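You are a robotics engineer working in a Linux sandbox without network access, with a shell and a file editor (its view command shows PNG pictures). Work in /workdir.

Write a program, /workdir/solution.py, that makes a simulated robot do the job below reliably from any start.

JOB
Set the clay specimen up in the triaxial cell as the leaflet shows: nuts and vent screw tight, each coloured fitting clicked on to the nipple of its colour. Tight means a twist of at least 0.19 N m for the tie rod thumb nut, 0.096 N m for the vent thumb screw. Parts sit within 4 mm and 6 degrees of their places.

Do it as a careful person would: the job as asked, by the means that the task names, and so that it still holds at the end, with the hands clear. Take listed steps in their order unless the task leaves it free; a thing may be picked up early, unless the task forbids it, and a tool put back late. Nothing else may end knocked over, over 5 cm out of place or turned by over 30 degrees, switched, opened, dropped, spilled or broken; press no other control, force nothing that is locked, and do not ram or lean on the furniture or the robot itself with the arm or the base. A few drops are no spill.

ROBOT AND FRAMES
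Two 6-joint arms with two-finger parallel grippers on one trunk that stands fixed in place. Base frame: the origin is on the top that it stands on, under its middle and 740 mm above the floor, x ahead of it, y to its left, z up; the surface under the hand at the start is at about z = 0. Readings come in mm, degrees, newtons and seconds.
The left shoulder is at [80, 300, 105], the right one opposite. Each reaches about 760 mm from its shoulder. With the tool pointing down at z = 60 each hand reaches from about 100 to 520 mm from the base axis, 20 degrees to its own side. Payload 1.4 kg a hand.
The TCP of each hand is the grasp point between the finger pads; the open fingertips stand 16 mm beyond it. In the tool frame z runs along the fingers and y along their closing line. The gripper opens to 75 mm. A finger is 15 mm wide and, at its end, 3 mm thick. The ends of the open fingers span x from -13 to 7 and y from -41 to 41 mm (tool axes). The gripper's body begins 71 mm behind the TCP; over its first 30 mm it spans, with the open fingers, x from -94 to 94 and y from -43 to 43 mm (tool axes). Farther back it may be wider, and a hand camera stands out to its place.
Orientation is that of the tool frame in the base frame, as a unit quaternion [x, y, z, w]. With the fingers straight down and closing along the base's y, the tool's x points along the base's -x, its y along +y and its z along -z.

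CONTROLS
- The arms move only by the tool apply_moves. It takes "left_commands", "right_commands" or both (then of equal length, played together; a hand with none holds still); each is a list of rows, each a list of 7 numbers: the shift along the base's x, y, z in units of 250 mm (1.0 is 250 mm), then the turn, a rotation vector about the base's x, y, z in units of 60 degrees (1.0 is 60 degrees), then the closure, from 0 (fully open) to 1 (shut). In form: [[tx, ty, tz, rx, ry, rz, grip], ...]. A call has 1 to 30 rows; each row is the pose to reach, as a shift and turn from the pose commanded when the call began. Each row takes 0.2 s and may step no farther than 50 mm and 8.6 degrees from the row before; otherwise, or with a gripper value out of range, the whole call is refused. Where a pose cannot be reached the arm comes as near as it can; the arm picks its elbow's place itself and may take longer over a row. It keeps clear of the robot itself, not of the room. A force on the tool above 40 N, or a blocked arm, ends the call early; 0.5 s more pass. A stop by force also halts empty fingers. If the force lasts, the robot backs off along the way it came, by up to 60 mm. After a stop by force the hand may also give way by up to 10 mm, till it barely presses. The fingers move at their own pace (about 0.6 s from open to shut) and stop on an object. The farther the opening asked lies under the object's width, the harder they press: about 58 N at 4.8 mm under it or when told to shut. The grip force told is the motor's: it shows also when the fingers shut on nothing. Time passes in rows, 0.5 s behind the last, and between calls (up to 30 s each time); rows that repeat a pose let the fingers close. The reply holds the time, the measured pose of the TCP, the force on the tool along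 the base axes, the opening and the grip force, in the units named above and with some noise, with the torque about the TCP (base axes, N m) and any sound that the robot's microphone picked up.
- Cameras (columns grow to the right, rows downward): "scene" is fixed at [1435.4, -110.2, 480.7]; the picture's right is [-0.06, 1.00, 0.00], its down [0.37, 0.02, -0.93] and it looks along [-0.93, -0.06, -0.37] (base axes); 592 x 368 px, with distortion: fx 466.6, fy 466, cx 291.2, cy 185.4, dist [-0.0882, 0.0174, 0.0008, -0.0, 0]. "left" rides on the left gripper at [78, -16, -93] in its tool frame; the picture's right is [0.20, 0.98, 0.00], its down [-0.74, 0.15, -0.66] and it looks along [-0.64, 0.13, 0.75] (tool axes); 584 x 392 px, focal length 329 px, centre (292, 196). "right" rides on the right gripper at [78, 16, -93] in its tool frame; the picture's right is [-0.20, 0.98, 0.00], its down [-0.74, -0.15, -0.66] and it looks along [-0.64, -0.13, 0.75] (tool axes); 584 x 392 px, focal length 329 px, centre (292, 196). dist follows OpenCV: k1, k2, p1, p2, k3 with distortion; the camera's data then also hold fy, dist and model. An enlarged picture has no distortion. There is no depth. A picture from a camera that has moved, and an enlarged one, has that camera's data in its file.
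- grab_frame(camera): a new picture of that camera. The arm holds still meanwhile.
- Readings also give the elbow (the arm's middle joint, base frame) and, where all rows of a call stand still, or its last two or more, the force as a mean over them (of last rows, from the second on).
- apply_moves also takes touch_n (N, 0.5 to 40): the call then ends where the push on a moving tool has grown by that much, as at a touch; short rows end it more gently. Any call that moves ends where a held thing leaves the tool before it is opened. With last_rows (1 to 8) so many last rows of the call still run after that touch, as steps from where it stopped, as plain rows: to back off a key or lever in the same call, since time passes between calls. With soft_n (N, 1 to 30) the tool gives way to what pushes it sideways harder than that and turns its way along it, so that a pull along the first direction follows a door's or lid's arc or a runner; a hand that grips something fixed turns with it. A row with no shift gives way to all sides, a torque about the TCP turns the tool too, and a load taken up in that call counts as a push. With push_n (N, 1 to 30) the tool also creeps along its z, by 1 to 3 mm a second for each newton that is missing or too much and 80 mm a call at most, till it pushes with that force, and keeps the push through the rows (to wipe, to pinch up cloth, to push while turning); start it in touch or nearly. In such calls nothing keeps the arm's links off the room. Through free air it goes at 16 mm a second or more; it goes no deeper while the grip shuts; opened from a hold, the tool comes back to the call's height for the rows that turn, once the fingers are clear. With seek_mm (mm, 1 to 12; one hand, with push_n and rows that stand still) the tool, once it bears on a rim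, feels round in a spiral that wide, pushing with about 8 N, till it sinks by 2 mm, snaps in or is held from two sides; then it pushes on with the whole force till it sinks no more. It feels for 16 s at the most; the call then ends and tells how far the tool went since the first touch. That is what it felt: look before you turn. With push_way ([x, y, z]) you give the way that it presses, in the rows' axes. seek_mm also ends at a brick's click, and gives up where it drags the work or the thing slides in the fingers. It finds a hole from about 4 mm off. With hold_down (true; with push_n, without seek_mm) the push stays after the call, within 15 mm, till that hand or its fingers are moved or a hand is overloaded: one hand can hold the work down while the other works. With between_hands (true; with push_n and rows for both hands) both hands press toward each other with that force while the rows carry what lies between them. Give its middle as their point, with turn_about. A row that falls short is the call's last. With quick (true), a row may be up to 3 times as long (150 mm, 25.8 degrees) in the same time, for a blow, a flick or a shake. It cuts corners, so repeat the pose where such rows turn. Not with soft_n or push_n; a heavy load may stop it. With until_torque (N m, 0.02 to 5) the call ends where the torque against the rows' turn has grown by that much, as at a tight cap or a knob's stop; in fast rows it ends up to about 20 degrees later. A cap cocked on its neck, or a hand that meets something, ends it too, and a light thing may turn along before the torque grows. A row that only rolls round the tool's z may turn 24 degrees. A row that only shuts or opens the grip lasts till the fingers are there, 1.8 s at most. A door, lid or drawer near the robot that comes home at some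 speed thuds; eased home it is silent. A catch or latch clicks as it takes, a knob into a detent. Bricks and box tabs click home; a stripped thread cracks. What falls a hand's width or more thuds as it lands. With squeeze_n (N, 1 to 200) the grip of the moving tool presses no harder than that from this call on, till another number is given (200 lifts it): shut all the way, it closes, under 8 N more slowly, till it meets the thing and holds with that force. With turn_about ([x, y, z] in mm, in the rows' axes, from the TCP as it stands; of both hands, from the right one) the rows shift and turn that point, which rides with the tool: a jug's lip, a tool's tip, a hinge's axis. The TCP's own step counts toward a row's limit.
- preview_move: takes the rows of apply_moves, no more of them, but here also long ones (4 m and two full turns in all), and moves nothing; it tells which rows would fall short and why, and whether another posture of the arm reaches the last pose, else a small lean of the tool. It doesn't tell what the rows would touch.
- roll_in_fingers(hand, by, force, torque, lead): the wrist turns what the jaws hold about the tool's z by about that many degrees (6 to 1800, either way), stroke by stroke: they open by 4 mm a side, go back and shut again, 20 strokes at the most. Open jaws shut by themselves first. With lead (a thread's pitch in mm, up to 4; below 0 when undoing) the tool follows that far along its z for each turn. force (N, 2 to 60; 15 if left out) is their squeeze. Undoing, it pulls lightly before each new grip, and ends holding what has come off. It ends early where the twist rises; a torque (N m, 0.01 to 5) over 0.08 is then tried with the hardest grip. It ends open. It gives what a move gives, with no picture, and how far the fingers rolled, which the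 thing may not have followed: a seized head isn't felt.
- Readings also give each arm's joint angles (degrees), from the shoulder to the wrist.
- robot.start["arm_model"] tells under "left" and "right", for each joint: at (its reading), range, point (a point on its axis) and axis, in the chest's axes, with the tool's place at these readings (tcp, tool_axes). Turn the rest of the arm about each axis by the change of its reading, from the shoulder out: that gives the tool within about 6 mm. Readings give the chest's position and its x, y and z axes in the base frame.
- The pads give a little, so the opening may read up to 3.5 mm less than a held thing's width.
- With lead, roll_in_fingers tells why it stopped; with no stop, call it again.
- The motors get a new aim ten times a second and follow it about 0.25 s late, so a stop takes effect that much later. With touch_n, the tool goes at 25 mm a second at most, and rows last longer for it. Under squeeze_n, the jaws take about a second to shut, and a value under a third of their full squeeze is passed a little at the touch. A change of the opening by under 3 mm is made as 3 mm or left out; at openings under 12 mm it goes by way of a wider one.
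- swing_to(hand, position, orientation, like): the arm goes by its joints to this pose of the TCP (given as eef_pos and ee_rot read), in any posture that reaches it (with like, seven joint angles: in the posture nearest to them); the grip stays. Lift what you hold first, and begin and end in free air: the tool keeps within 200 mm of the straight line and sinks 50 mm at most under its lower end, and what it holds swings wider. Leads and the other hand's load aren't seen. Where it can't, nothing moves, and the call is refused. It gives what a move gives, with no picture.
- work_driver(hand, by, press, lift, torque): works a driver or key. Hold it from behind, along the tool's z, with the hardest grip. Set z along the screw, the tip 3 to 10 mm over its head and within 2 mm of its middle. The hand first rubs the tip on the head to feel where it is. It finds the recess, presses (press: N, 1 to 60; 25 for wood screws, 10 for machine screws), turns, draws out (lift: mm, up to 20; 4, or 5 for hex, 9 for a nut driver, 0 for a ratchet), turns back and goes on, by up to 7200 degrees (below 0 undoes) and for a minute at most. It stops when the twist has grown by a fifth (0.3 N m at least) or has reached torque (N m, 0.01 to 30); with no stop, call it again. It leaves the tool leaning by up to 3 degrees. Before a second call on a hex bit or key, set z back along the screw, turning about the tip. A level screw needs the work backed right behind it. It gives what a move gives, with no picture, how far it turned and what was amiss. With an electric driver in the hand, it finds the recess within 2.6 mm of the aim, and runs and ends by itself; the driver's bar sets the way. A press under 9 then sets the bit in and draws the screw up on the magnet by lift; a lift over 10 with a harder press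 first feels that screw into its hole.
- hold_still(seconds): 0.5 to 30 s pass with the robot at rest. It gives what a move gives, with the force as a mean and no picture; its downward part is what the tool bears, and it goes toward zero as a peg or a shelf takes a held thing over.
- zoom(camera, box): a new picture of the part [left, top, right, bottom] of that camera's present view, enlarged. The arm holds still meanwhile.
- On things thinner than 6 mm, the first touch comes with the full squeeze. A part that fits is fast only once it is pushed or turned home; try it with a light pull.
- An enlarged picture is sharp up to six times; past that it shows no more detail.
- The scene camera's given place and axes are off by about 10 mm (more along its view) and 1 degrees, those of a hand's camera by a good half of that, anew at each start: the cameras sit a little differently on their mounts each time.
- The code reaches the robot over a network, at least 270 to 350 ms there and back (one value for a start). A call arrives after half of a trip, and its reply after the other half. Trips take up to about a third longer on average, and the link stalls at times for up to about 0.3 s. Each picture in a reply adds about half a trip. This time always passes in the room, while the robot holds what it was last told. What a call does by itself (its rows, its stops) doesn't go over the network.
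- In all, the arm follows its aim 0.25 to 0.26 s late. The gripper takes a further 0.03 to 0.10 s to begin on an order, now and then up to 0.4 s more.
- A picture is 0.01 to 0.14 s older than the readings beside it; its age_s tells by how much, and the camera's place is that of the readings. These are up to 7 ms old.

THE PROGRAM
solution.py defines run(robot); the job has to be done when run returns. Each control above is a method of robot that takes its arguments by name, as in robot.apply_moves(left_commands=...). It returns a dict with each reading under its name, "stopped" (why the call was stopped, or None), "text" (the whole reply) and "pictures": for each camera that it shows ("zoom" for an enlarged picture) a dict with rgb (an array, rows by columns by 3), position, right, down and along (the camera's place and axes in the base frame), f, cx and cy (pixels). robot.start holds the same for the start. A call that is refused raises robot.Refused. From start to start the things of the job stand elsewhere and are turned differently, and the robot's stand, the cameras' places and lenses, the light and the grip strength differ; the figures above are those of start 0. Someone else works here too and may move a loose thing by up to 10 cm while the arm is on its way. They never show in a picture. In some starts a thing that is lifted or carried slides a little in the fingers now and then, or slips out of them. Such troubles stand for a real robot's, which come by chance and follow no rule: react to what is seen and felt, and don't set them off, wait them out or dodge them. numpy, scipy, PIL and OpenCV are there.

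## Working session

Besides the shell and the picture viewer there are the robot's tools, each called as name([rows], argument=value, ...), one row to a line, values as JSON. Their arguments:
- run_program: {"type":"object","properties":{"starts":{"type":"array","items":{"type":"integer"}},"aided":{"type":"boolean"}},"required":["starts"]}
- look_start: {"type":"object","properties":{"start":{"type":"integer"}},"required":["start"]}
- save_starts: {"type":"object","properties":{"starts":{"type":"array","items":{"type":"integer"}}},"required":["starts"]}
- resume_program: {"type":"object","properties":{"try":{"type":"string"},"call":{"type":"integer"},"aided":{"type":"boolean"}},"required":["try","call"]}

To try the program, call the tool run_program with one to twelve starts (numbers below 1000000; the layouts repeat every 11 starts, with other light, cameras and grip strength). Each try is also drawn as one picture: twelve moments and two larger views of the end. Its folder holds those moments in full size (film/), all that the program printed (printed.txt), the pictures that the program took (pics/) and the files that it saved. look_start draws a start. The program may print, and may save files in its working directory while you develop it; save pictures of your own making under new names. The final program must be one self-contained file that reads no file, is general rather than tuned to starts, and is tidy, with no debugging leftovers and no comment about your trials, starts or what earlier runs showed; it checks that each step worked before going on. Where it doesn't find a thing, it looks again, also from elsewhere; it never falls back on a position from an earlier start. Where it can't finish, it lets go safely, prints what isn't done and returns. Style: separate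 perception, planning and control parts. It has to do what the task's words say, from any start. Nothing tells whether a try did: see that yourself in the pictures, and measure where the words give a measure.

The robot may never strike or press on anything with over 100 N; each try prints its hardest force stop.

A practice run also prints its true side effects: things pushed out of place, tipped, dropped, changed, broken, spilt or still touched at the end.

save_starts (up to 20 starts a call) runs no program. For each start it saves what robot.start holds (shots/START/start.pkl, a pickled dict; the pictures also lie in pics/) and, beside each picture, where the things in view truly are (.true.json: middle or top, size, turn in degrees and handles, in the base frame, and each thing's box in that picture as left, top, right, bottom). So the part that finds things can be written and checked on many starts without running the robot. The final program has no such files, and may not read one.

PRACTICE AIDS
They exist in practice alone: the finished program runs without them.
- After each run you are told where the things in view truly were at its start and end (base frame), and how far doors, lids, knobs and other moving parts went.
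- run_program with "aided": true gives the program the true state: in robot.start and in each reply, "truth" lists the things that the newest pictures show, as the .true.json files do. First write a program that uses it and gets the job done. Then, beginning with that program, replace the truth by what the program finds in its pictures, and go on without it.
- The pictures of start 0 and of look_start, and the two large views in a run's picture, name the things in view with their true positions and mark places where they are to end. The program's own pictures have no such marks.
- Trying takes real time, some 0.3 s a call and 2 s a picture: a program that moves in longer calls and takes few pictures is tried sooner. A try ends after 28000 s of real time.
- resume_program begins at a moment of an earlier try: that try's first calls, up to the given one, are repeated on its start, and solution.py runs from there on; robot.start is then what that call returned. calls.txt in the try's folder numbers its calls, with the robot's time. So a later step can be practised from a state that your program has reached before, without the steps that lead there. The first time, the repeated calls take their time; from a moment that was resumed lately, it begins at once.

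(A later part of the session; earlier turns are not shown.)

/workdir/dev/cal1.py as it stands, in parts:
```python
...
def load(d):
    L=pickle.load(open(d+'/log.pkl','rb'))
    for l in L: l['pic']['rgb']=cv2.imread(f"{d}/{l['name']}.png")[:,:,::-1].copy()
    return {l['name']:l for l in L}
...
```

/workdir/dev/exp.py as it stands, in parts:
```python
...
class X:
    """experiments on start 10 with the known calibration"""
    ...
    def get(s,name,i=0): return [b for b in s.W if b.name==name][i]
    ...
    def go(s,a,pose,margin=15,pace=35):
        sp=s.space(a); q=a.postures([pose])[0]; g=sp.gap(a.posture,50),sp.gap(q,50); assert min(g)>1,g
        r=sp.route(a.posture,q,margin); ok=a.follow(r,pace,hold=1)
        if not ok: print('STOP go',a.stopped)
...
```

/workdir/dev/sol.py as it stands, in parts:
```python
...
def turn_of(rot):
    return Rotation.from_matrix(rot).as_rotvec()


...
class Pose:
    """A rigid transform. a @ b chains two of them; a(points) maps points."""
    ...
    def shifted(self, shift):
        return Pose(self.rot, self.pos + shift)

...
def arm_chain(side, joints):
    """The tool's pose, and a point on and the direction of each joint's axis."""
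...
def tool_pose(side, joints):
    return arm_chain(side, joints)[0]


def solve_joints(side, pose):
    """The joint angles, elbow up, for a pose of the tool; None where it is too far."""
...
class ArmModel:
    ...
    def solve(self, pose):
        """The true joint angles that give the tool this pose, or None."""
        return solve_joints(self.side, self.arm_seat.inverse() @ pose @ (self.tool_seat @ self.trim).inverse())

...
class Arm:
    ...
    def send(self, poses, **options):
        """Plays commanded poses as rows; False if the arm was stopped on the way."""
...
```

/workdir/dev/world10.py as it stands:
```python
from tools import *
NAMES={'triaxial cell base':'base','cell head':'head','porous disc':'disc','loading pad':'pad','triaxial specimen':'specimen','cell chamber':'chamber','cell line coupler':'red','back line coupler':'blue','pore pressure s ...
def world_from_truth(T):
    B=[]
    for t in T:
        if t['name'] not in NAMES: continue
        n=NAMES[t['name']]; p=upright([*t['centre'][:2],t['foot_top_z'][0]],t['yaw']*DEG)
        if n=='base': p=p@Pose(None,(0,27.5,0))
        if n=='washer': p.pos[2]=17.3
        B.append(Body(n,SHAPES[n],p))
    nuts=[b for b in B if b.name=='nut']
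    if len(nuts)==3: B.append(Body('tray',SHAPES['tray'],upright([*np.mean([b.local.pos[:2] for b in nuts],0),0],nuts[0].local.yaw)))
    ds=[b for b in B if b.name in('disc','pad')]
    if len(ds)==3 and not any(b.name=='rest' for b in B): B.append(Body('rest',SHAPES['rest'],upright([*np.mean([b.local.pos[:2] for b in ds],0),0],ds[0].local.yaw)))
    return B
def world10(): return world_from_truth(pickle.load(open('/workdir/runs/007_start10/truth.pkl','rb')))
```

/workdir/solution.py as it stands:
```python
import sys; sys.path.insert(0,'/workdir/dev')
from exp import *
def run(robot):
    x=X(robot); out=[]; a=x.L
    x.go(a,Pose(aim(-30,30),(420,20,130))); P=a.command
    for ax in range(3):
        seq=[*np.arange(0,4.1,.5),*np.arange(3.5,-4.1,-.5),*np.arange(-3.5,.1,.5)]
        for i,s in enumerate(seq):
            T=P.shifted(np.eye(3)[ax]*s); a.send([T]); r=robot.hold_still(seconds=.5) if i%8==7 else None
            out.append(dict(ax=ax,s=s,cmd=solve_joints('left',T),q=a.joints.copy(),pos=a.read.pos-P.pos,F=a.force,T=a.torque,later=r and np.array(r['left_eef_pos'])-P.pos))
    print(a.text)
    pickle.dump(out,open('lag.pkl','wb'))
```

```bash
cd /workdir; cat dev/exp.py; cat dev/dry.py dev/build.py
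```

```text
import sys; sys.path.insert(0,'/workdir/dev')
from world10 import *
import time
def known_world(T):
    B=world_from_truth(T)
    for t in T:
        if t['name']=='leaflet': B.append(Body('leaflet',SHAPES['leaflet'],upright([*t['centre'][:2],0],t['yaw']*DEG)))
    B.append(Body('trunk',SHAPES['trunk'],Pose()))
    return B
def tool_at(p,az,tilt,g=(0,0,0),roll=0): return Pose(aim(az,tilt)@rot_z(roll*DEG),p)@Pose(None,-np.array(g,float))
class X:
    """experiments on start 10 with the known calibration"""
    def __init__(s,robot,st=10):
        s.robot=robot; K=pickle.load(open(f'/workdir/dev/known{st}.pkl','rb'))
        s.W=known_world(pickle.load(open('/workdir/runs/007_start10/truth.pkl','rb')))
        s.get('base').local=upright((409,-94.2,0),144.62*DEG)@Pose(None,(0,27.5,0))
        s.scene=Frame(Pose(*K['scene'])); s.arms={}; s.n=0
        for side in('left','right'):
            a=s.arms[side]=Arm(robot,side); a.model.adopt(K[side]['values']); a.model.covariance=K[side]['cov']; a.camera.local=Pose(*K[side]['mount']); a.locate()
        s.L,s.R=s.arms['left'],s.arms['right']; s.log=[]
    def get(s,name,i=0): return [b for b in s.W if b.name==name][i]
    def space(s,a,opening=None,**k):
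        return Space(a.model,[b for b in s.W if b is not a.load],a.opening if opening is None else opening,a.load and (a.load.shape,a.load.local),**k)
    def go(s,a,pose,margin=15,pace=35):
        sp=s.space(a); q=a.postures([pose])[0]; g=sp.gap(a.posture,50),sp.gap(q,50); assert min(g)>1,g
        r=sp.route(a.posture,q,margin); ok=a.follow(r,pace,hold=1)
        if not ok: print('STOP go',a.stopped)
    def save(s,name,p,frame):
        cv2.imwrite(name+'.png',p['rgb'][:,:,::-1])
        s.log.append(dict(name=name,pic={k:v for k,v in p.items() if k!='rgb'},cam=(frame.pose.rot,frame.pose.pos),hands={k:(a.pose.rot,a.pose.pos,a.opening) for k,a in s.arms.items()}))
        pickle.dump(s.log,open('log.pkl','wb')); return View(p,Frame(frame.pose))
    def snap(s,name,a,P=None,half=40):
        if P is None: return s.save(name,s.robot.grab_frame(camera=a.side)['pictures'][a.side],a.camera)
        d=a.camera.pose.inverse()(P); u,v=d[:2]/d[2]*329+(292,196); h=329*half/d[2]
        u=np.clip(u,h,584-h); v=np.clip(v,h*.67,392-h*.67)
        return s.save(name,s.robot.zoom(camera=a.side,box=[u-h,v-h*.67,u+h,v+h*.67])['pictures']['zoom'],a.camera)
    def zoom(s,name,P,half=110):
        d=s.scene.pose.inverse()(P); x=d[:2]/d[2]; r2=x@x; u,v=x*(1-.088*r2+.017*r2*r2)*466+(291,185); h=466*half/d[2]
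        u=np.clip(u,h,592-h); v=np.clip(v,h*.62,368-h*.62)
        return s.save(name,s.robot.zoom(camera='scene',box=[u-h,v-h*.62,u+h,v+h*.62])['pictures']['zoom'],s.scene)
    def look(s,name,a,targets,P,half=50,doubt=spread((2,2,0),0),scene=True,held=spread((1.5,1.5,1.5),(2,2,0)),anchors=()):
        if isinstance(s.robot,Dry): return
        vs=[s.snap(name+'_h',a,P,half)]+([s.zoom(name+'_s',P,max(half*1.5,105))] if scene else [])
        vs[0].frame=a.camera; vs[0].screens=a.fingers
        if scene: vs[1].screens=[a.palm]
        B=list(targets)+list(anchors)+([a.load] if a.load else [])
        free={a.hand:a.model.doubt(a.joints,a.factors)+spread(.7,.15),**{b:doubt for b in targets}}
        if a.load: free[a.load]=held
        f=Fit([(vs[0],B)]+[(v,B+a.fingers) for v in vs[1:]],free,s.W)
        if a.load: f.scan(a.load,held)
        for b in targets: f.scan(b,doubt)
        f.refine((6,4,3,2,2)); d=f.drift().reshape(-1,6)/[1,1,1,DEG,DEG,DEG]
        for fr,dd in zip(f.frames,d): print('  look',name,getattr(fr,'name','hand'),dd,'sd',np.sqrt(np.diag(f.covariance(fr)))[:3],[np.round(f.support(fr,v),2).tolist() for v in vs] if fr is not a.hand else '')
        a.believe()
        for v,(_,bb),t in zip(vs,f.sights,'hs'): cv2.imwrite(f'{name}_{t}o.png',draw(v,bb,s.W))
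        return f
    def hold(s,a,b):
        b.attach(a.hand); a.load=b
    def drop(s,a):
        a.load.attach(None); a.load=None
    def keep(s,name):
        r=s.robot; s.robot=None
        for a in s.arms.values(): a.robot=None
        pickle.dump(s,open(name+'.pkl','wb')); s.wake(r); print('kept',name)
    def wake(s,r):
        s.robot=r
        for a in s.arms.values(): a.robot=r
        return s
    def show(s,a,tag='',want=None):
        lag=solve_joints(a.side,a.command); lag=None if lag is None else lag-a.joints
        print(tag,'pos',a.pose.pos,'' if want is None else f'err {a.pose.pos-want.pos} {turn_of(a.pose.rot@want.rot.T)/DEG}','lag',lag,'F',a.force,'T',a.torque,'w',a.opening,a.squeeze,a.stopped or '')
class Dry:
    """kinematic stand-in for the robot"""
    class Refused(Exception): pass
    def __init__(s,st=10):
        s.start=pickle.load(open(f'/workdir/shots/{st}/start.pkl','rb')); s.r=dict(s.start); s.rows=0; s.calls=0
    def apply_moves(s,**k):
        s.calls+=1
        for side in('left','right'):
            rows=k.get(side+'_commands')
            if not rows: continue
            R=np.array(rows); s.rows+=len(R); assert len(R)<=30
            prev=np.zeros(7)
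            for r in R:
                assert norm(r[:3]-prev[:3])*250<=50*(3 if k.get('quick') else 1),'step'; assert norm(turn_of(rot_of(r[3:6]*60*DEG)@rot_of(prev[3:6]*60*DEG).T))/DEG<=8.6*(3 if k.get('quick') else 1),'turn'; prev=r
            s.r[side+'_eef_pos']=np.array(s.r[side+'_eef_pos'])+R[-1,:3]*250
            s.r[side+'_ee_rot']=(Rotation.from_rotvec(R[-1,3:6]*60*DEG)*Rotation.from_quat(s.r[side+'_ee_rot'])).as_quat()
            s.r[side+'_gripper_width']=75*(1-R[-1,6])
            q=solve_joints(side,Pose(Rotation.from_quat(s.r[side+'_ee_rot']).as_matrix(),s.r[side+'_eef_pos']))
            if q is not None: s.r[side+'_joint angles']=np.insert(q,2,0)
        return dict(s.r,stopped=None,text='')
    def hold_still(s,**k): return dict(s.r,stopped=None,text='')
    def grab_frame(s,camera): return s.start
    def zoom(s,camera,box): return dict(pictures=dict(zoom=s.start['pictures'][camera]))
def best_az(x,a,p,tilt,g,opening,lifts=(0,),load=None,skip=(),azs=range(-180,180,5),off=0,by_hand=(),cap=25):
    res=[]; sp=Space(a.model,[b for b in x.W if b not in skip],opening,load,by_hand=by_hand)
    for az in azs:
        qs=[a.model.solve(tool_at(p+UP*h+off*heading((az+90)*DEG),az,tilt,g)) for h in lifts]; room=min(map(a.model.room,qs))
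        if room>3:
            gap=min(sp.gap(q,cap) for q in qs); res.append((gap/cap+min(room,20)/40-max(abs(q[5]) for q in qs)/600,az,gap,room))
    r=max(res); print('  best az',np.round(r,2)); return r[1]
def pick(x,a,b,h,tilt,g,opening,squeeze=200,up=40,az=None,off=0,half=45,back=0,lift=None):
    if az is None: az=best_az(x,a,b.pose.pos+UP*h,tilt,g,opening,(0,up),skip=[b],off=off,by_hand=[None])
    tool=lambda: tool_at(b.pose.pos+UP*h+off*heading((az+90)*DEG),az,tilt,g)
    d=UP*up-back*heading(az*DEG)
    a.grip(opening); x.go(a,tool().shifted(d)); x.look(f'pick{b.name[:4]}{x.n}',a,[b],b.pose.pos+UP*h*.7,half); x.n+=1
    a.settle(tool().shifted(d),1.0); a.line(tool(),10); a.settle(tool()); x.show(a,'at '+b.name,tool())
    a.grip(0,squeeze,hold=6); x.show(a,'gripped',tool()); x.hold(a,b)
    b.local.pos[1]=round(b.local.pos[1]/42)*42
    a.line(a.pose.shifted(UP*(lift or up)),10); x.show(a,'lifted')
    return az
def hover_for(a,goal):
    """tool pose that puts the load at goal (keeping the load's present yaw)"""
    return upright(goal,a.load.pose.yaw)@a.load.local.inverse()
def sounds(a): return [l for l in a.text.split('\n') if not l.startswith(('left_','right_','chest','clock','left j','right j','stops so'))]
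STIFF=np.array([80,80,80,10,10,10.])
def jac(a,point):
    T,P,A=arm_chain(a.side,a.joints); p=a.read((a.pose.inverse())(point))
    return np.c_[np.cross(A,p-P)/1000,A]     # rows: joints; tau = J @ (F, M)
def press(a,pose,point,F,M=(0,0,0),K=STIFF,hold=2,**k):
    if isinstance(a.robot,Dry): F=M=(0,0,0)
    q=a.model.reading(a.postures([pose])[0],a.weight)+jac(a,point)@np.r_[F,M]/K/DEG
    T=tool_pose(a.side,q); d,an=apart(a.command,T); n=1+int(max(d/8,an/2))
    return a.send([between(a.command,T,(i+1)/n) for i in range(n)]+[T]*hold,**k)
def taus(a): return -jac(a,a.pose.pos)@np.r_[a.force,a.torque]
import os,runpy,sys; os.makedirs('/tmp/dry',exist_ok=True); os.chdir('/tmp/dry'); sys.path.insert(0,'/workdir/dev')
from exp import Dry
r=Dry(); runpy.run_path('/workdir/solution.py')['run'](r); print('calls',r.calls,'rows',r.rows)
import glob,sys
parts=sorted(glob.glob('/workdir/src/[a-z]_*.py'))
txt=''.join(open(p).read() for p in parts)
open('/workdir/dev/sol.py','w').write(txt)
if len(sys.argv)>1: open('/workdir/solution.py','w').write(txt)
```

```bash
cd /workdir; ls runs runs/015* runs/016* v | head -150; cat dev/tools.py dev/world10.py dev/feas.py dev/mont.py
```

```text
runs:
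002_start10
003_start10
004_start10
005_start10
006_start10
007_start10
008_start10
008_start21
009_start10
009_start21
010_start10
011_start10
012_start10
013_start10
014_start10
015_start10
016_start10

runs/015_start10:
blue0_h.png
blue0_ho.png
blue0_s.png
blue0_so.png
blue1_h.png
blue1_ho.png
blue1_s.png
blue1_so.png
blue_end.png
blue_free.png
calls.txt
film
film.png
log.pkl
pickblue1_h.png
pickblue1_ho.png
pickblue1_s.png
pickblue1_so.png
pickred2_h.png
pickred2_ho.png
pickred2_s.png
pickred2_so.png
pickyell0_h.png
pickyell0_ho.png
pickyell0_s.png
pickyell0_so.png
pics
printed.txt
red0_h.png
red0_ho.png
red0_s.png
red0_so.png
red1_h.png
red1_ho.png
red1_s.png
red1_so.png
red_end.png
red_free.png
s1.pkl
solution.py
yellow0_h.png
yellow0_ho.png
yellow0_s.png
yellow0_so.png
yellow1_h.png
yellow1_ho.png
yellow1_s.png
yellow1_so.png
yellow_end.png
yellow_free.png

runs/016_start10:
calls.txt
film
film.png
lag.pkl
pics
printed.txt
solution.py

v:
a.png
all1.png
all2.png
b.png
import sys; sys.path.insert(0,'/workdir/dev')
from sol import *
import pickle, json
np.set_printoptions(precision=2,suppress=True,linewidth=170)
def draw(view,bodies,screens=(),sc=1,color=None):
    im=cv2.resize(view.rgb[:,:,::-1].copy(),None,fx=sc,fy=sc,interpolation=cv2.INTER_CUBIC)
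    for b in bodies:
        e=Edges(view,b,[*bodies,*screens],4)
        if not len(e): continue
        e.search(2); g,t=e.misfit(1.5)
        for p,k in zip(e.pixels,t):
            p=((p+.5)*sc-.5).round().astype(int)
            cv2.circle(im,tuple(p.tolist()),1 if sc>1 else 0,color or ((255,0,255) if k>.25 else (0,0,255)),-1)
    return im
def sheet(name,ims,cols=3):
    h=max(i.shape[0] for i in ims); w=max(i.shape[1] for i in ims)
    M=np.zeros((h*((len(ims)+cols-1)//cols),w*cols,3),np.uint8)
    for k,i in enumerate(ims): M[k//cols*h:k//cols*h+i.shape[0],k%cols*w:k%cols*w+i.shape[1]]=i
    cv2.imwrite(f'/workdir/v/{name}.png',M)
def loadlog(run):
    import glob
    d=glob.glob(f'/workdir/runs/{run:03d}_*')[0]
    L=pickle.load(open(d+'/log.pkl','rb'))
    for l in L: l['pic']['rgb']=cv2.imread(f"{d}/{l['name']}.png")[:,:,::-1].copy()
    return {l['name']:l for l in L},d
def shift_search(view,bodies,reach,screens=(),blur=2.0):
    g=cv2.GaussianBlur(view.rgb.astype(np.float32),(0,0),1.0)
    gx,gy=cv2.Sobel(g,cv2.CV_32F,1,0)/8,cv2.Sobel(g,cv2.CV_32F,0,1)/8
    mag=np.sqrt((gx**2+gy**2).sum(2))
    maps=[]
    for k in range(8):
        a=k*np.pi/8; d=np.linalg.norm(gx*np.cos(a)+gy*np.sin(a),axis=2)
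        m=(d/(mag+1e-3))**8*np.clip((mag-2)/10,0,1)
        m=cv2.GaussianBlur(m,(0,0),blur); m-=cv2.GaussianBlur(m,(0,0),4*blur)
        maps.append(np.pad(m,reach))
    S=np.zeros((2*reach+1,)*2,np.float32)
    for b in bodies:
        e=Edges(view,b,[*bodies,*screens],5)
        for p,n in zip(e.pixels.round().astype(int),e.normals):
            S+=maps[int(round(np.arctan2(n[1],n[0])/np.pi*8))%8][p[1]:p[1]+2*reach+1,p[0]:p[0]+2*reach+1]
    i=np.unravel_index(S.argmax(),S.shape)
    return np.array([i[1]-reach,i[0]-reach]),S.max()
from tools import *
NAMES={'triaxial cell base':'base','cell head':'head','porous disc':'disc','loading pad':'pad','triaxial specimen':'specimen','cell chamber':'chamber','cell line coupler':'red','back line coupler':'blue','pore pressure sensor':'yellow','tie rod thumb nut':'nut','tie rod washer':'washer','loading ram':'ram','vent thumb screw':'vent screw','disc rest':'rest'}
def world_from_truth(T):
    B=[]
    for t in T:
        if t['name'] not in NAMES: continue
        n=NAMES[t['name']]; p=upright([*t['centre'][:2],t['foot_top_z'][0]],t['yaw']*DEG)
        if n=='base': p=p@Pose(None,(0,27.5,0))
        if n=='washer': p.pos[2]=17.3
        B.append(Body(n,SHAPES[n],p))
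    nuts=[b for b in B if b.name=='nut']
    if len(nuts)==3: B.append(Body('tray',SHAPES['tray'],upright([*np.mean([b.local.pos[:2] for b in nuts],0),0],nuts[0].local.yaw)))
    ds=[b for b in B if b.name in('disc','pad')]
    if len(ds)==3 and not any(b.name=='rest' for b in B): B.append(Body('rest',SHAPES['rest'],upright([*np.mean([b.local.pos[:2] for b in ds],0),0],ds[0].local.yaw)))
    return B
def world10(): return world_from_truth(pickle.load(open('/workdir/runs/007_start10/truth.pkl','rb')))
from exp import *
def layout(s):
    T=json.load(open(f'/workdir/shots/{s}/pics/000_scene.true.json'))['things']
    for side in('left','right'):
        for t in json.load(open(f'/workdir/shots/{s}/pics/000_{side}.true.json'))['things']:
            if not any(u['name']==t['name'] and u['centre']==t['centre'] for u in T): T.append(t)
    return known_world(T)
def tool_at(p,az,tilt,g=(0,0,0)): return Pose(aim(az,tilt),p)@Pose(None,-np.array(g,float))
def table(model,W,p,opening,tilts,g=(0,0,0),lift=0,by_hand=(),azs=range(-180,180,10),minroom=4):
    sp=Space(model,W,opening,by_hand=by_hand)
    for tilt in tilts:
        row=[]
        for az in azs:
            qs=[model.solve(tool_at(p+UP*h,az,tilt,g)) for h in {0,lift}]
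            if min(map(model.room,qs))<minroom: continue
            gap=min(sp.gap(q,30) for q in qs)
            if gap>0: row.append(f'{az}:{gap:.0f}')
        if row: print('   tilt',tilt,' '.join(row))
if __name__=='__main__':
  for s in map(int,sys.argv[1:]):
    W=layout(s); base=[b for b in W if b.name=='base'][0]; C=base.pose.pos
    W=[b for b in W if b.name not in('chamber','specimen','disc','pad')]
    print('layout',s,'C',C,'n',base.pose.yaw/DEG-90)
    for side in('right','left'):
        M=ArmModel(side)
        for name,z,g in(('disc1',42,(0,0,9)),('spec',100,(0,0,0)),('disc2',126,(0,0,9))):
            print(' ',side,name)
            table(M,W,C+UP*z,44,range(-60,76,5),g,lift=15,azs=range(-180,180,5))
import sys, cv2, numpy as np
# mont.py out cols file...
out, cols, fs = sys.argv[1], int(sys.argv[2]), sys.argv[3:]
import os
sc=float(os.environ.get('SC',1))
ims=[cv2.imread(f) for f in fs]
if sc!=1: ims=[cv2.resize(i,None,fx=sc,fy=sc,interpolation=cv2.INTER_AREA) for i in ims]
h=max(i.shape[0] for i in ims); w=max(i.shape[1] for i in ims)
rows=(len(ims)+cols-1)//cols
M=np.zeros((h*rows,w*cols,3),np.uint8)
for k,(i,f) in enumerate(zip(ims,fs)):
    i=i.copy(); cv2.putText(i,f.split('/')[-1][:-4],(3,14),0,0.45,(255,0,255),1)
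    M[k//cols*h:k//cols*h+i.shape[0],k%cols*w:k%cols*w+i.shape[1]]=i
cv2.imwrite('/workdir/v/'+out+'.png',M)
```

View /workdir/start0/pics/000_scene.png

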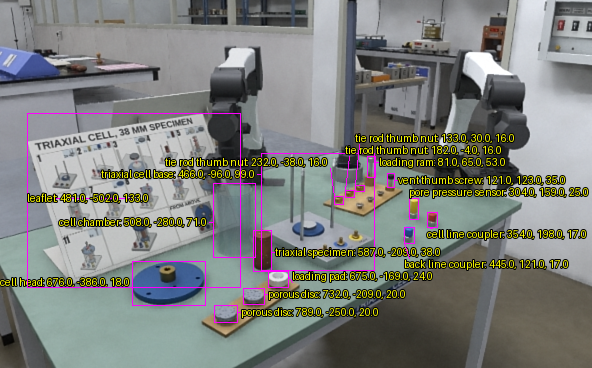

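```bash
cd /workdir; cat > solution.py <<'EOF'
import sys; sys.path.insert(0,'/workdir/dev')
from exp import *
def run(robot):
    x=X(robot); out=[]; a=x.L
    def raw(r=None): return None
    log=[]
    orig=a.note
    def note(r):
        orig(r); log.append(dict(tag=tag[0],pos=r['left_eef_pos'],rot=r['left_ee_rot'],q=np.delete(r['left_joint angles'],2),F=a.force,T=a.torque,stopped=r.get('stopped')))
    tag=['go']; a.note=note
    def move(q,n=3,hold=1,t=''):
        q0=solve_joints('left',a.command); tag[0]=t
        a.send([tool_pose('left',q0+(q-q0)*(i+1)/n) for i in range(n)]+[tool_pose('left',q)]*hold); log[-1]['cmd']=q; log[-1]['dq']=q-q0
    x.go(a,Pose(aim(-30,30),(420,60,150))); Q=solve_joints('left',a.command)
    for j in (1,2,0,3):
        e=np.eye(6)[j]
        for amp,n in ((2,1),(2,4),(1.2,1),(3,8)):
            for k in range(2):
                for s in (1,-1):
                    move(Q+s*amp*e,2,0,'away'); move(Q+e*0.07*k,n,1,f'j{j} {amp} {n} {-s}')
    rng=np.random.default_rng(0)
    for i in range(16):
        move(Q+rng.normal(size=6)*(3,2,2,3,3,4),5,1,'rand')
    # desync then swing
    P=a.command; a.send([P.shifted((8,0,6))]); a.command=P
    T=tool_pose('left',Q); tag[0]='swing'
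    r=robot.swing_to(hand='left',position=T.pos.tolist(),orientation=Rotation.from_matrix(T.rot).as_quat().tolist(),like=np.insert(Q,2,0).tolist()); a.note(r); a.command=T; log[-1]['cmd']=Q; log[-1]['dq']=Q*0
    print(r['text'])
    for i in range(8):
        move(Q+rng.normal(size=6)*(3,2,2,3,3,4),5,1,'rand2')
    for p,az,t in (((300,150,60),0,0),((600,100,120),-20,45),((380,0,300),-40,45),((200,150,150),-40,10),((450,250,60),0,10)):
        x.go(a,Pose(aim(az,t),p).shifted(UP*30)); Q=solve_joints('left',a.command)
        for s in (1,-1,1,-1):
            move(Q+s*np.array([1.5,1,1,2,2,2]),4,1,f'far {p}')
    pickle.dump(log,open('lag.pkl','wb'))
EOF
cat > /tmp/sw.py <<'EOF'
EOF
sed -i "s/    def hold_still(s,\*\*k)/    def swing_to(s,hand,position,orientation,like=None):\n        s.r[hand+'_eef_pos']=np.array(position); s.r[hand+'_ee_rot']=np.array(orientation); return dict(s.r,stopped=None,text='')\n    def hold_still(s,**k)/" dev/exp.py; export OMP_NUM_THREADS=1; timeout 200 python3 dev/dry.py
```

```text
calls 179 rows 717
```

run_program(starts=[10])

```text
start 10: the program ran to its end; ended at 307 s after 180 calls; force stops 0; side effects: none; picture: runs/017_start10/film.png
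truly, at the start (base frame, mm): triaxial cell base middle [409.0, -94.0, 99.0], turned 145.0 degrees; porous disc middle [815.0, -264.0, 20.0], turned 128.0 degrees; porous disc middle [772.0, -209.0, 20.0], turned 128.0 degrees; triaxial specimen middle [648.0, -73.0, 38.0], turned 166.0 degrees; loading pad middle [729.0, -154.0, 24.0], turned 128.0 degrees; cell chamber middle [545.0, -268.0, 71.0], turned 119.0 degrees; cell head middle [668.0, -375.0, 18.0], turned 141.0 degrees; loading ram middle [123.0, 129.0, 53.0], turned 121.0 degrees; tie rod thumb nut middle [217.0, -26.0, 16.0], turned 121.0 degrees; tie rod thumb nut middle [186.0, 25.0, 16.0], turned 121.0 degrees; tie rod thumb nut middle [155.0, 76.0, 16.0], turned 121.0 degrees; vent thumb screw middle [183.0, 166.0, 35.0], turned 121.0 degrees; cell line coupler middle [400.0, 222.0, 17.0], turned 120.0 degrees; back line coupler middle [493.0, 89.0, 17.0], turned 119.0 degrees; pore pressure sensor middle [453.0, 174.0, 25.0], turned 161.0 degrees; leaflet middle [466.0, -519.0, 133.0], turned 124.0 degrees
truly, at the end (base frame, mm): triaxial cell base middle [409.0, -94.0, 99.0], turned 145.0 degrees; porous disc middle [815.0, -264.0, 20.0], turned 128.0 degrees; porous disc middle [772.0, -209.0, 20.0], turned 128.0 degrees; triaxial specimen middle [648.0, -73.0, 38.0], turned 166.0 degrees; loading pad middle [729.0, -154.0, 24.0], turned 128.0 degrees; cell chamber middle [545.0, -268.0, 71.0], turned 119.0 degrees; cell head middle [668.0, -375.0, 18.0], turned 141.0 degrees; loading ram middle [123.0, 129.0, 53.0], turned 121.0 degrees; tie rod thumb nut middle [217.0, -26.0, 16.0], turned 121.0 degrees; tie rod thumb nut middle [186.0, 25.0, 16.0], turned 121.0 degrees; tie rod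 thumb nut middle [155.0, 76.0, 16.0], turned 121.0 degrees; vent thumb screw middle [183.0, 166.0, 35.0], turned 121.0 degrees; cell line coupler middle [400.0, 222.0, 17.0], turned 120.0 degrees; back line coupler middle [493.0, 89.0, 17.0], turned 119.0 degrees; pore pressure sensor middle [453.0, 174.0, 25.0], turned 161.0 degrees; leaflet middle [466.0, -519.0, 133.0], turned 124.0 degrees
clock: 237.7
left_eef_pos: [422.0, 55.5, 154.2]
left_ee_rot: [0.221, 0.938, -0.078, 0.256]
left_ft_force: [2.8, -1.7, 1.3]
left_ft_torque: [-0.01, 0.02, 0.06]
left_gripper_width: 75.0
left_gripper_force: 0.1
left_joint angles: [34.1, 17.6, 0.0, 80.2, 51.3, 92.0, 7.1]
left_elbow: [143.1, 244.0, 357.0]
right_eef_pos: [399.0, -296.8, 126.7]
right_ee_rot: [0.001, 1.0, 0.003, -0.01]
right_ft_force: [0.6, -0.6, 0.2]
right_ft_torque: [-0.01, 0.0, -0.01]
right_gripper_width: 75.0
right_gripper_force: 0.1
right_joint angles: [0.3, 26.3, 0.0, 71.9, 83.0, 89.7, 0.4]
right_elbow: [196.9, -299.2, 342.1]
chest position: [0.2, -0.1, 104.9]
chest axes: [[1.0, 0.0, 0.0], [0.0, 1.0, 0.0], [0.0, 0.0, 1.0]]
```

```bash
cd /workdir; export OMP_NUM_THREADS=1; cut -c1-200 runs/017_start10/printed.txt | head -5; cat > dev/lag3.py <<'EOF'
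from exp import *
L=pickle.load(open('/workdir/runs/017_start10/lag.pkl','rb'))
def fuse(l):
    q=l['q'].copy(); P=Pose(Rotation.from_quat(l['rot']).as_matrix(),l['pos'])
    T,p,A=arm_chain('left',q); J=np.c_[np.cross(A,T.pos-p)*DEG/.06,A/.04].T
    r=np.r_[(P.pos-T.pos)/.06,turn_of(P.rot@T.rot.T)/DEG/.04]
    d=np.linalg.solve(J.T@J+np.eye(6)/.04**2,J.T@r)
    return q+d,d,r-J@d
R=[]
for l in L:
    q,d,r=fuse(l); R.append(np.r_[d,r])
    if 'cmd' in l and l['tag']!='away': print(f"{l['tag']:22s}",'lag',l['cmd']-q,'dq',np.sign(l['dq'].round(2)).astype(int),'F',l['F'])
print(np.mean(R,0),np.std(R,0))
EOF
cd dev; python3 lag3.py
```

```text
clock: 237.7
left_eef_pos: [422.0, 55.5, 154.2]
left_ee_rot: [0.221, 0.938, -0.078, 0.256]
left_ft_force: [2.8, -1.7, 1.3]
left_ft_torque: [-0.01, 0.02, 0.06]
j1 2 1 -1              lag [ 0.16 -0.49 -0.13 -0.05  0.21  0.11] dq [ 0 -1  0  0  0  0] F [ 1.  -1.1 -0.3]
j1 2 1 1               lag [ 0.07  0.58 -0.25  0.13 -0.    0.01] dq [0 1 0 0 0 0] F [-0.4  0.9 -0.6]
j1 2 1 -1              lag [ 0.1  -0.41 -0.06 -0.16  0.07 -0.02] dq [ 0 -1  0  0  0  0] F [ 2.1 -0.2  1. ]
j1 2 1 1               lag [ 0.01  0.52 -0.18  0.13 -0.07 -0.  ] dq [0 1 0 0 0 0] F [-2.7  1.2 -0.5]
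j1 2 4 -1              lag [ 0.18 -0.6   0.29 -0.24  0.05 -0.08] dq [ 0 -1  0  0  0  0] F [ 3.4 -3.   1.3]
j1 2 4 1               lag [ 0.07  0.39 -0.02  0.18  0.02 -0.09] dq [0 1 0 0 0 0] F [-1.4  1.3 -1.1]
j1 2 4 -1              lag [ 0.05 -0.57 -0.04 -0.12 -0.04 -0.08] dq [ 0 -1  0  0  0  0] F [-0.6 -0.7 -0.5]
j1 2 4 1               lag [ 0.03  0.49 -0.34  0.33 -0.06 -0.1 ] dq [0 1 0 0 0 0] F [-0.8  1.  -0.5]
j1 1.2 1 -1            lag [-0.   -0.36 -0.2   0.25 -0.03 -0.09] dq [ 0 -1  0  0  0  0] F [-1.   0.6 -1.1]
j1 1.2 1 1             lag [ 0.13  0.52 -0.21  0.19  0.04 -0.12] dq [0 1 0 0 0 0] F [0.2 0.1 1.4]
j1 1.2 1 -1            lag [ 0.1  -0.54 -0.15  0.05  0.06 -0.14] dq [ 0 -1  0  0  0  0] F [-0.2 -0.9 -0.1]
j1 1.2 1 1             lag [ 0.07  0.54 -0.08  0.04  0.04 -0.09] dq [0 1 0 0 0 0] F [-0.1  0.1  0.3]
j1 3 8 -1              lag [ 0.04 -0.57  0.09 -0.07 -0.06 -0.08] dq [ 0 -1  0  0  0  0] F [0.  0.4 0.5]
j1 3 8 1               lag [ 0.03  0.56 -0.17  0.24 -0.15 -0.02] dq [0 1 0 0 0 0] F [ 0.2 -0.7  1.5]
j1 3 8 -1              lag [ 0.02 -0.38 -0.04 -0.08 -0.01 -0.1 ] dq [ 0 -1  0  0  0  0] F [ 0.5 -0.8 -0.6]
j1 3 8 1               lag [ 0.    0.64 -0.38  0.35  0.02 -0.11] dq [0 1 0 0 0 0] F [-0.6 -0.5  0. ]
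j2 2 1 -1              lag [ 0.13  0.07 -0.53  0.    0.14 -0.12] dq [ 0  0 -1  0  0  0] F [-0.7  0.6  0.1]
j2 2 1 1               lag [ 0.05  0.03  0.17  0.08  0.12 -0.06] dq [0 0 1 0 0 0] F [ 0.9 -1.  -0.2]
j2 2 1 -1              lag [ 0.01  0.13 -0.68  0.13 -0.05 -0.09] dq [ 0  0 -1  0  0  0] F [-0.8  0.3 -1.3]
j2 2 1 1               lag [ 0.04  0.11  0.19 -0.    0.08 -0.12] dq [0 0 1 0 0 0] F [ 1.1 -0.4  1.2]
j2 2 4 -1              lag [ 0.05  0.   -0.06 -0.04  0.01 -0.13] dq [ 0  0 -1  0  0  0] F [-0.3  0.7 -1.2]
j2 2 4 1               lag [0.06 0.05 0.03 0.14 0.09 0.05] dq [0 0 1 0 0 0] F [ 0.2 -0.1  1.4]
j2 2 4 -1              lag [ 0.09  0.07 -0.42  0.06  0.08  0.1 ] dq [ 0  0 -1  0  0  0] F [-1.   0.8  0. ]
j2 2 4 1               lag [ 0.01  0.09 -0.16  0.28  0.05  0.03] dq [0 0 1 0 0 0] F [ 1.3 -0.6  0.3]
j2 1.2 1 -1            lag [ 0.01  0.1  -0.36  0.22  0.06  0.02] dq [ 0  0 -1  0  0  0] F [-0.8  0.5 -1.1]
j2 1.2 1 1             lag [-0.08  0.15 -0.06  0.22  0.06 -0.  ] dq [0 0 1 0 0 0] F [-1.2  1.6 -0.5]
j2 1.2 1 -1            lag [-0.02  0.12 -0.19  0.04  0.02  0.02] dq [ 0  0 -1  0  0  0] F [ 2.3 -1.8  1.7]
j2 1.2 1 1             lag [ 0.14  0.05 -0.32  0.31  0.15  0.01] dq [0 0 1 0 0 0] F [-3.3  2.1 -0.7]
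j2 3 8 -1              lag [ 0.03 -0.06 -0.44  0.09  0.06 -0.09] dq [ 0  0 -1  0  0  0] F [-1.2 -0.1 -0.7]
j2 3 8 1               lag [ 0.19  0.06 -0.15  0.25  0.16 -0.01] dq [0 0 1 0 0 0] F [-2.1  0.8 -1.5]
j2 3 8 -1              lag [-0.02  0.04 -0.5   0.02 -0.05 -0.11] dq [ 0  0 -1  0  0  0] F [-1.1  1.2 -0.5]
j2 3 8 1               lag [ 0.05  0.1   0.12  0.26  0.04 -0.11] dq [0 0 1 0 0 0] F [ 0.7 -0.6  0.3]
j0 2 1 -1              lag [-0.18  0.14 -0.31  0.31  0.05 -0.01] dq [-1  0  0  0  0  0] F [-0.4  0.1 -0.3]
j0 2 1 1               lag [ 0.21  0.11 -0.32  0.27  0.06 -0.11] dq [1 0 0 0 0 0] F [-0.3  0.5 -0.5]
j0 2 1 -1              lag [-0.14  0.08 -0.27  0.25  0.06 -0.07] dq [-1  0  0  0  0  0] F [-2.8  2.  -2.6]
j0 2 1 1               lag [ 0.19  0.13 -0.18  0.1   0.06 -0.14] dq [1 0 0 0 0 0] F [-0.2  1.2 -0.8]
j0 2 4 -1              lag [-0.12  0.09 -0.19  0.14  0.15  0.06] dq [-1  0  0  0  0  0] F [-1.8  0.8 -0.6]
j0 2 4 1               lag [ 0.18  0.12 -0.19  0.11  0.05 -0.17] dq [1 0 0 0 0 0] F [0.4 0.  0. ]
j0 2 4 -1              lag [-0.23  0.13 -0.18  0.11  0.14  0.09] dq [-1  0  0  0  0  0] F [1.1 0.4 0.7]
j0 2 4 1               lag [ 0.37  0.12 -0.19  0.1   0.14  0.04] dq [1 0 0 0 0 0] F [-0.6  0.6  0.3]
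j0 1.2 1 -1            lag [ 0.02  0.13 -0.2   0.12  0.15  0.02] dq [-1  0  0  0  0  0] F [-0.3  0.3 -1.1]
j0 1.2 1 1             lag [ 0.33  0.1  -0.16  0.12  0.11  0.05] dq [1 0 0 0 0 0] F [ 0.1 -0.5  0.1]
j0 1.2 1 -1            lag [-0.19  0.11 -0.18  0.13  0.12 -0.1 ] dq [-1  0  0  0  0  0] F [-0.5  0.  -0.7]
j0 1.2 1 1             lag [ 0.2   0.11 -0.18  0.11  0.11 -0.14] dq [1 0 0 0 0 0] F [-0.1  1.   0.5]
j0 3 8 -1              lag [-0.14  0.13 -0.28  0.22  0.14  0.  ] dq [-1  0  0  0  0  0] F [-0.3  0.9  0.6]
j0 3 8 1               lag [ 0.28  0.12 -0.2   0.12  0.16 -0.2 ] dq [1 0 0 0 0 0] F [ 1.   0.7 -0.3]
j0 3 8 -1              lag [-0.2   0.13 -0.18  0.12  0.12 -0.05] dq [-1  0  0  0  0  0] F [-0.4  0.1 -0.4]
j0 3 8 1               lag [ 0.3   0.12 -0.19  0.12  0.17 -0.16] dq [1 0 0 0 0 0] F [-0.3  1.1  0.1]
j3 2 1 -1              lag [ 0.14  0.11 -0.07 -0.22  0.02 -0.18] dq [ 0  0  0 -1  0  0] F [-2.2  0.9 -0.6]
j3 2 1 1               lag [ 0.05  0.08 -0.09  0.12 -0.08 -0.11] dq [0 0 0 1 0 0] F [-1.1  0.7 -0.3]
j3 2 1 -1              lag [ 0.05  0.12 -0.32 -0.25 -0.04 -0.18] dq [ 0  0  0 -1  0  0] F [-0.3  0.3 -0.9]
j3 2 1 1               lag [ 0.07  0.15 -0.15  0.49  0.04 -0.1 ] dq [0 0 0 1 0 0] F [ 0.9 -0.3  0.4]
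j3 2 4 -1              lag [ 0.1   0.05 -0.28  0.14  0.01 -0.15] dq [ 0  0  0 -1  0  0] F [ 0.1 -0.2  0.3]
j3 2 4 1               lag [ 0.05  0.05 -0.03  0.11 -0.08 -0.09] dq [0 0 0 1 0 0] F [-1.2  1.7 -0.5]
j3 2 4 -1              lag [ 0.08  0.11 -0.25 -0.05 -0.02 -0.05] dq [ 0  0  0 -1  0  0] F [ 1.1 -0.3  0.7]
j3 2 4 1               lag [ 0.01  0.02 -0.07  0.31 -0.09  0.05] dq [0 0 0 1 0 0] F [ 0.4  0.3 -0.4]
j3 1.2 1 -1            lag [ 0.05  0.05 -0.27 -0.16  0.   -0.07] dq [ 0  0  0 -1  0  0] F [-1.7  0.8 -1.5]
j3 1.2 1 1             lag [-0.    0.01 -0.19  0.13 -0.07 -0.08] dq [0 0 0 1 0 0] F [-1.7  2.  -1.3]
j3 1.2 1 -1            lag [ 0.02  0.08 -0.25 -0.16 -0.05 -0.09] dq [ 0  0  0 -1  0  0] F [ 0.1 -1.3  0.1]
j3 1.2 1 1             lag [ 0.03  0.03 -0.14  0.43 -0.06 -0.05] dq [0 0 0 1 0 0] F [-0.3  0.   1.2]
j3 3 8 -1              lag [ 0.09 -0.09  0.26 -0.75  0.03 -0.17] dq [ 0  0  0 -1  0  0] F [-0.9  0.5 -1. ]
j3 3 8 1               lag [-0.    0.1  -0.42  0.69 -0.13 -0.06] dq [0 0 0 1 0 0] F [-0.6 -0.2 -1.1]
j3 3 8 -1              lag [-0.06  0.04 -0.04 -0.16 -0.15 -0.22] dq [ 0  0  0 -1  0  0] F [1.2 0.2 0.8]
j3 3 8 1               lag [-0.02  0.08 -0.28  0.42  0.03  0.02] dq [0 0 0 1 0 0] F [ 2.  -0.3  0.6]
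rand                   lag [ 0.02 -0.09 -0.07  0.41 -0.45  0.14] dq [ 1 -1  1  1 -1  1] F [ 4.8 -0.8  0.8]
rand                   lag [ 0.27  0.29 -0.07 -0.56 -0.04 -0.24] dq [ 1  1 -1 -1 -1 -1] F [ 0.   1.1 -1.1]
rand                   lag [-0.22 -0.13 -0.52  0.45 -0.02 -0.12] dq [-1 -1 -1  1  1 -1] F [ 4.2 -1.9  2.2]
rand                   lag [ 0.09  0.55 -0.25  0.47 -0.05  0.1 ] dq [ 1  1  1  1 -1  1] F [-2.2  2.4 -1.1]
rand                   lag [ 0.14 -0.11 -0.66 -0.11  0.19 -0.22] dq [ 1 -1 -1 -1  1 -1] F [ 0.7  0.5 -1.4]
rand                   lag [-0.17 -0.12 -0.06  0.54  0.32  0.12] dq [-1 -1  1  1  1  1] F [ 1.1 -1.5  0.3]
rand                   lag [ 0.24  0.01  0.16  0.32 -0.31  0.26] dq [ 1  1  1  1 -1  1] F [0.9 0.7 0.6]
rand                   lag [ 0.27  0.19 -0.1  -0.59  0.27 -0.03] dq [ 1  1 -1 -1  1  1] F [-1.2  1.   0.1]
rand                   lag [ 0.06  0.5  -0.16 -0.06 -0.57 -0.14] dq [ 1  1  1 -1 -1 -1] F [-0.2  0.9  1.2]
rand                   lag [-0.29 -0.07 -0.28  0.63 -0.49 -0.27] dq [-1 -1  1  1 -1 -1] F [ 1.7 -0.5  0.5]
rand                   lag [ 0.36 -0.37  0.03 -0.05  0.58  0.23] dq [ 1 -1  1 -1  1  1] F [ 1.8 -0.8  0.3]
rand                   lag [ 0.11  0.11 -0.07 -0.37 -0.13  0.1 ] dq [ 1  1 -1 -1 -1  1] F [-0.7  1.6  0.5]
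rand                   lag [-0.14 -0.29 -0.08  0.6  -0.26  0.32] dq [-1 -1  1  1 -1  1] F [ 1.  -1.3  0.2]
rand                   lag [-0.19  0.27 -0.3   0.24  0.02 -0.25] dq [-1  1 -1  1  1 -1] F [-3.3  1.7 -0.1]
rand                   lag [-0.12 -0.62  0.29  0.16 -0.12  0.26] dq [-1 -1  1  1 -1  1] F [ 1.4 -1.1  0.4]
rand                   lag [ 0.29  0.31 -0.34 -0.16  0.53 -0.14] dq [ 1  1 -1 -1  1 -1] F [-1.4  0.7 -0.3]
swing                  lag [ 0.08 -0.61  0.65 -0.11 -0.07 -0.15] dq [0 0 0 0 0 0] F [ 2.8 -1.7  1.3]
rand2                  lag [ 0.02 -0.38  0.05 -0.35  0.05  0.05] dq [ 1 -1 -1 -1  1  1] F [ 1.6 -1.   0.3]
rand2                  lag [-0.26 -0.33  0.43 -0.01 -0.5  -0.53] dq [-1 -1  1  1 -1 -1] F [ 0.2 -1.6  0.9]
rand2                  lag [-0.13  0.53 -0.52  0.57  0.17  0.02] dq [-1  1 -1  1  1 -1] F [-1.8  0.4 -0.6]
rand2                  lag [ 0.15 -0.25  0.08  0.37  0.16  0.08] dq [ 1 -1  1  1  1  1] F [ 0.9 -0.5 -0.7]
rand2                  lag [ 0.03  0.07 -0.01 -0.49 -0.52 -0.29] dq [ 1  1 -1 -1 -1 -1] F [-2.3  1.5 -0.6]
rand2                  lag [-0.29 -0.29 -0.47  0.49 -0.48  0.17] dq [-1 -1 -1  1 -1  1] F [ 0.2 -0.6  0.5]
rand2                  lag [ 0.14  0.43 -0.02  0.56  0.18  0.16] dq [1 1 1 1 1 1] F [0.2 0.4 0.6]
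rand2                  lag [-0.25  0.05  0.01 -0.06 -0.38 -0.23] dq [-1 -1  1 -1 -1 -1] F [ 1.4 -0.3  0.4]
far (300, 150, 60)     lag [-0.06  0.18  0.11  0.2   0.09 -0.02] dq [1 1 1 1 1 1] F [-0.2  1.4  0.4]
far (300, 150, 60)     lag [-0.06 -0.33 -0.24 -0.21 -0.09 -0.18] dq [-1 -1 -1 -1 -1 -1] F [-0.3 -0.9 -0.5]
far (300, 150, 60)     lag [0.09 0.33 0.07 0.23 0.15 0.27] dq [1 1 1 1 1 1] F [ 2.  -0.7  0.8]
far (300, 150, 60)     lag [-0.27 -0.28 -0.2  -0.34 -0.4  -0.22] dq [-1 -1 -1 -1 -1 -1] F [-1.  -0.2 -1.7]
far (600, 100, 120)    lag [ 0.34  0.36 -0.19  0.43  0.49  0.08] dq [1 1 1 1 1 1] F [-6.1  3.2 -1.9]
far (600, 100, 120)    lag [-0.26 -1.01  0.76 -0.94 -0.42 -0.19] dq [-1 -1 -1 -1 -1 -1] F [ 0.7 -0.9  0.4]
far (600, 100, 120)    lag [0.16 0.31 0.02 0.37 0.32 0.2 ] dq [1 1 1 1 1 1] F [-7.1  2.  -3.3]
far (600, 100, 120)    lag [-0.21 -0.55 -0.06 -0.33 -0.56 -0.31] dq [-1 -1 -1 -1 -1 -1] F [ 0.8 -0.7  0.1]
far (380, 0, 300)      lag [ 0.22  0.29 -0.5   0.4   0.38  0.34] dq [1 1 1 1 1 1] F [ 0.   1.1 -1.6]
far (380, 0, 300)      lag [-0.19 -0.46  0.19 -0.51 -0.42 -0.23] dq [-1 -1 -1 -1 -1 -1] F [ 0.5 -1.1  1.1]
far (380, 0, 300)      lag [ 0.23  0.2  -0.1   0.03  0.15  0.23] dq [1 1 1 1 1 1] F [-2.4  2.2 -5.4]
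far (380, 0, 300)      lag [-0.31  0.06 -0.33 -0.19 -0.62 -0.35] dq [-1 -1 -1 -1 -1 -1] F [ 0.7 -1.   2.3]
far (200, 150, 150)    lag [0.28 0.06 0.11 0.11 0.19 0.02] dq [1 1 1 1 1 1] F [ 0.8 -1.6  1.5]
far (200, 150, 150)    lag [-0.33 -0.14 -0.02 -0.22 -0.32 -0.06] dq [-1 -1 -1 -1 -1 -1] F [-0.6 -0.2 -1.6]
far (200, 150, 150)    lag [0.1  0.15 0.28 0.16 0.12 0.07] dq [1 1 1 1 1 1] F [-0.2  0.4 -0.9]
far (200, 150, 150)    lag [-0.05 -0.11 -0.14 -0.1  -0.24 -0.05] dq [-1 -1 -1 -1 -1 -1] F [ 0.4 -0.6  1.3]
far (450, 250, 60)     lag [ 0.18  0.38 -0.09  0.4   0.2   0.24] dq [1 1 1 1 1 1] F [ 0.7 -0.4  0.3]
far (450, 250, 60)     lag [-0.21 -0.26 -0.2  -0.12 -0.35 -0.47] dq [-1 -1 -1 -1 -1 -1] F [ 1.7 -0.3  0.7]
far (450, 250, 60)     lag [ 0.14  0.41 -0.14  0.42  0.25  0.28] dq [1 1 1 1 1 1] F [0.5 0.3 1. ]
far (450, 250, 60)     lag [-0.34 -0.49 -0.05 -0.49 -0.71 -0.39] dq [-1 -1 -1 -1 -1 -1] F [-0.2 -1.  -0.4]
[ 0.    0.   -0.    0.   -0.    0.    0.   -0.03  0.02  0.05  0.12  0.05] [0.03 0.03 0.03 0.03 0.03 0.03 0.33 0.28 0.26 0.78 0.99 0.8 ]
```

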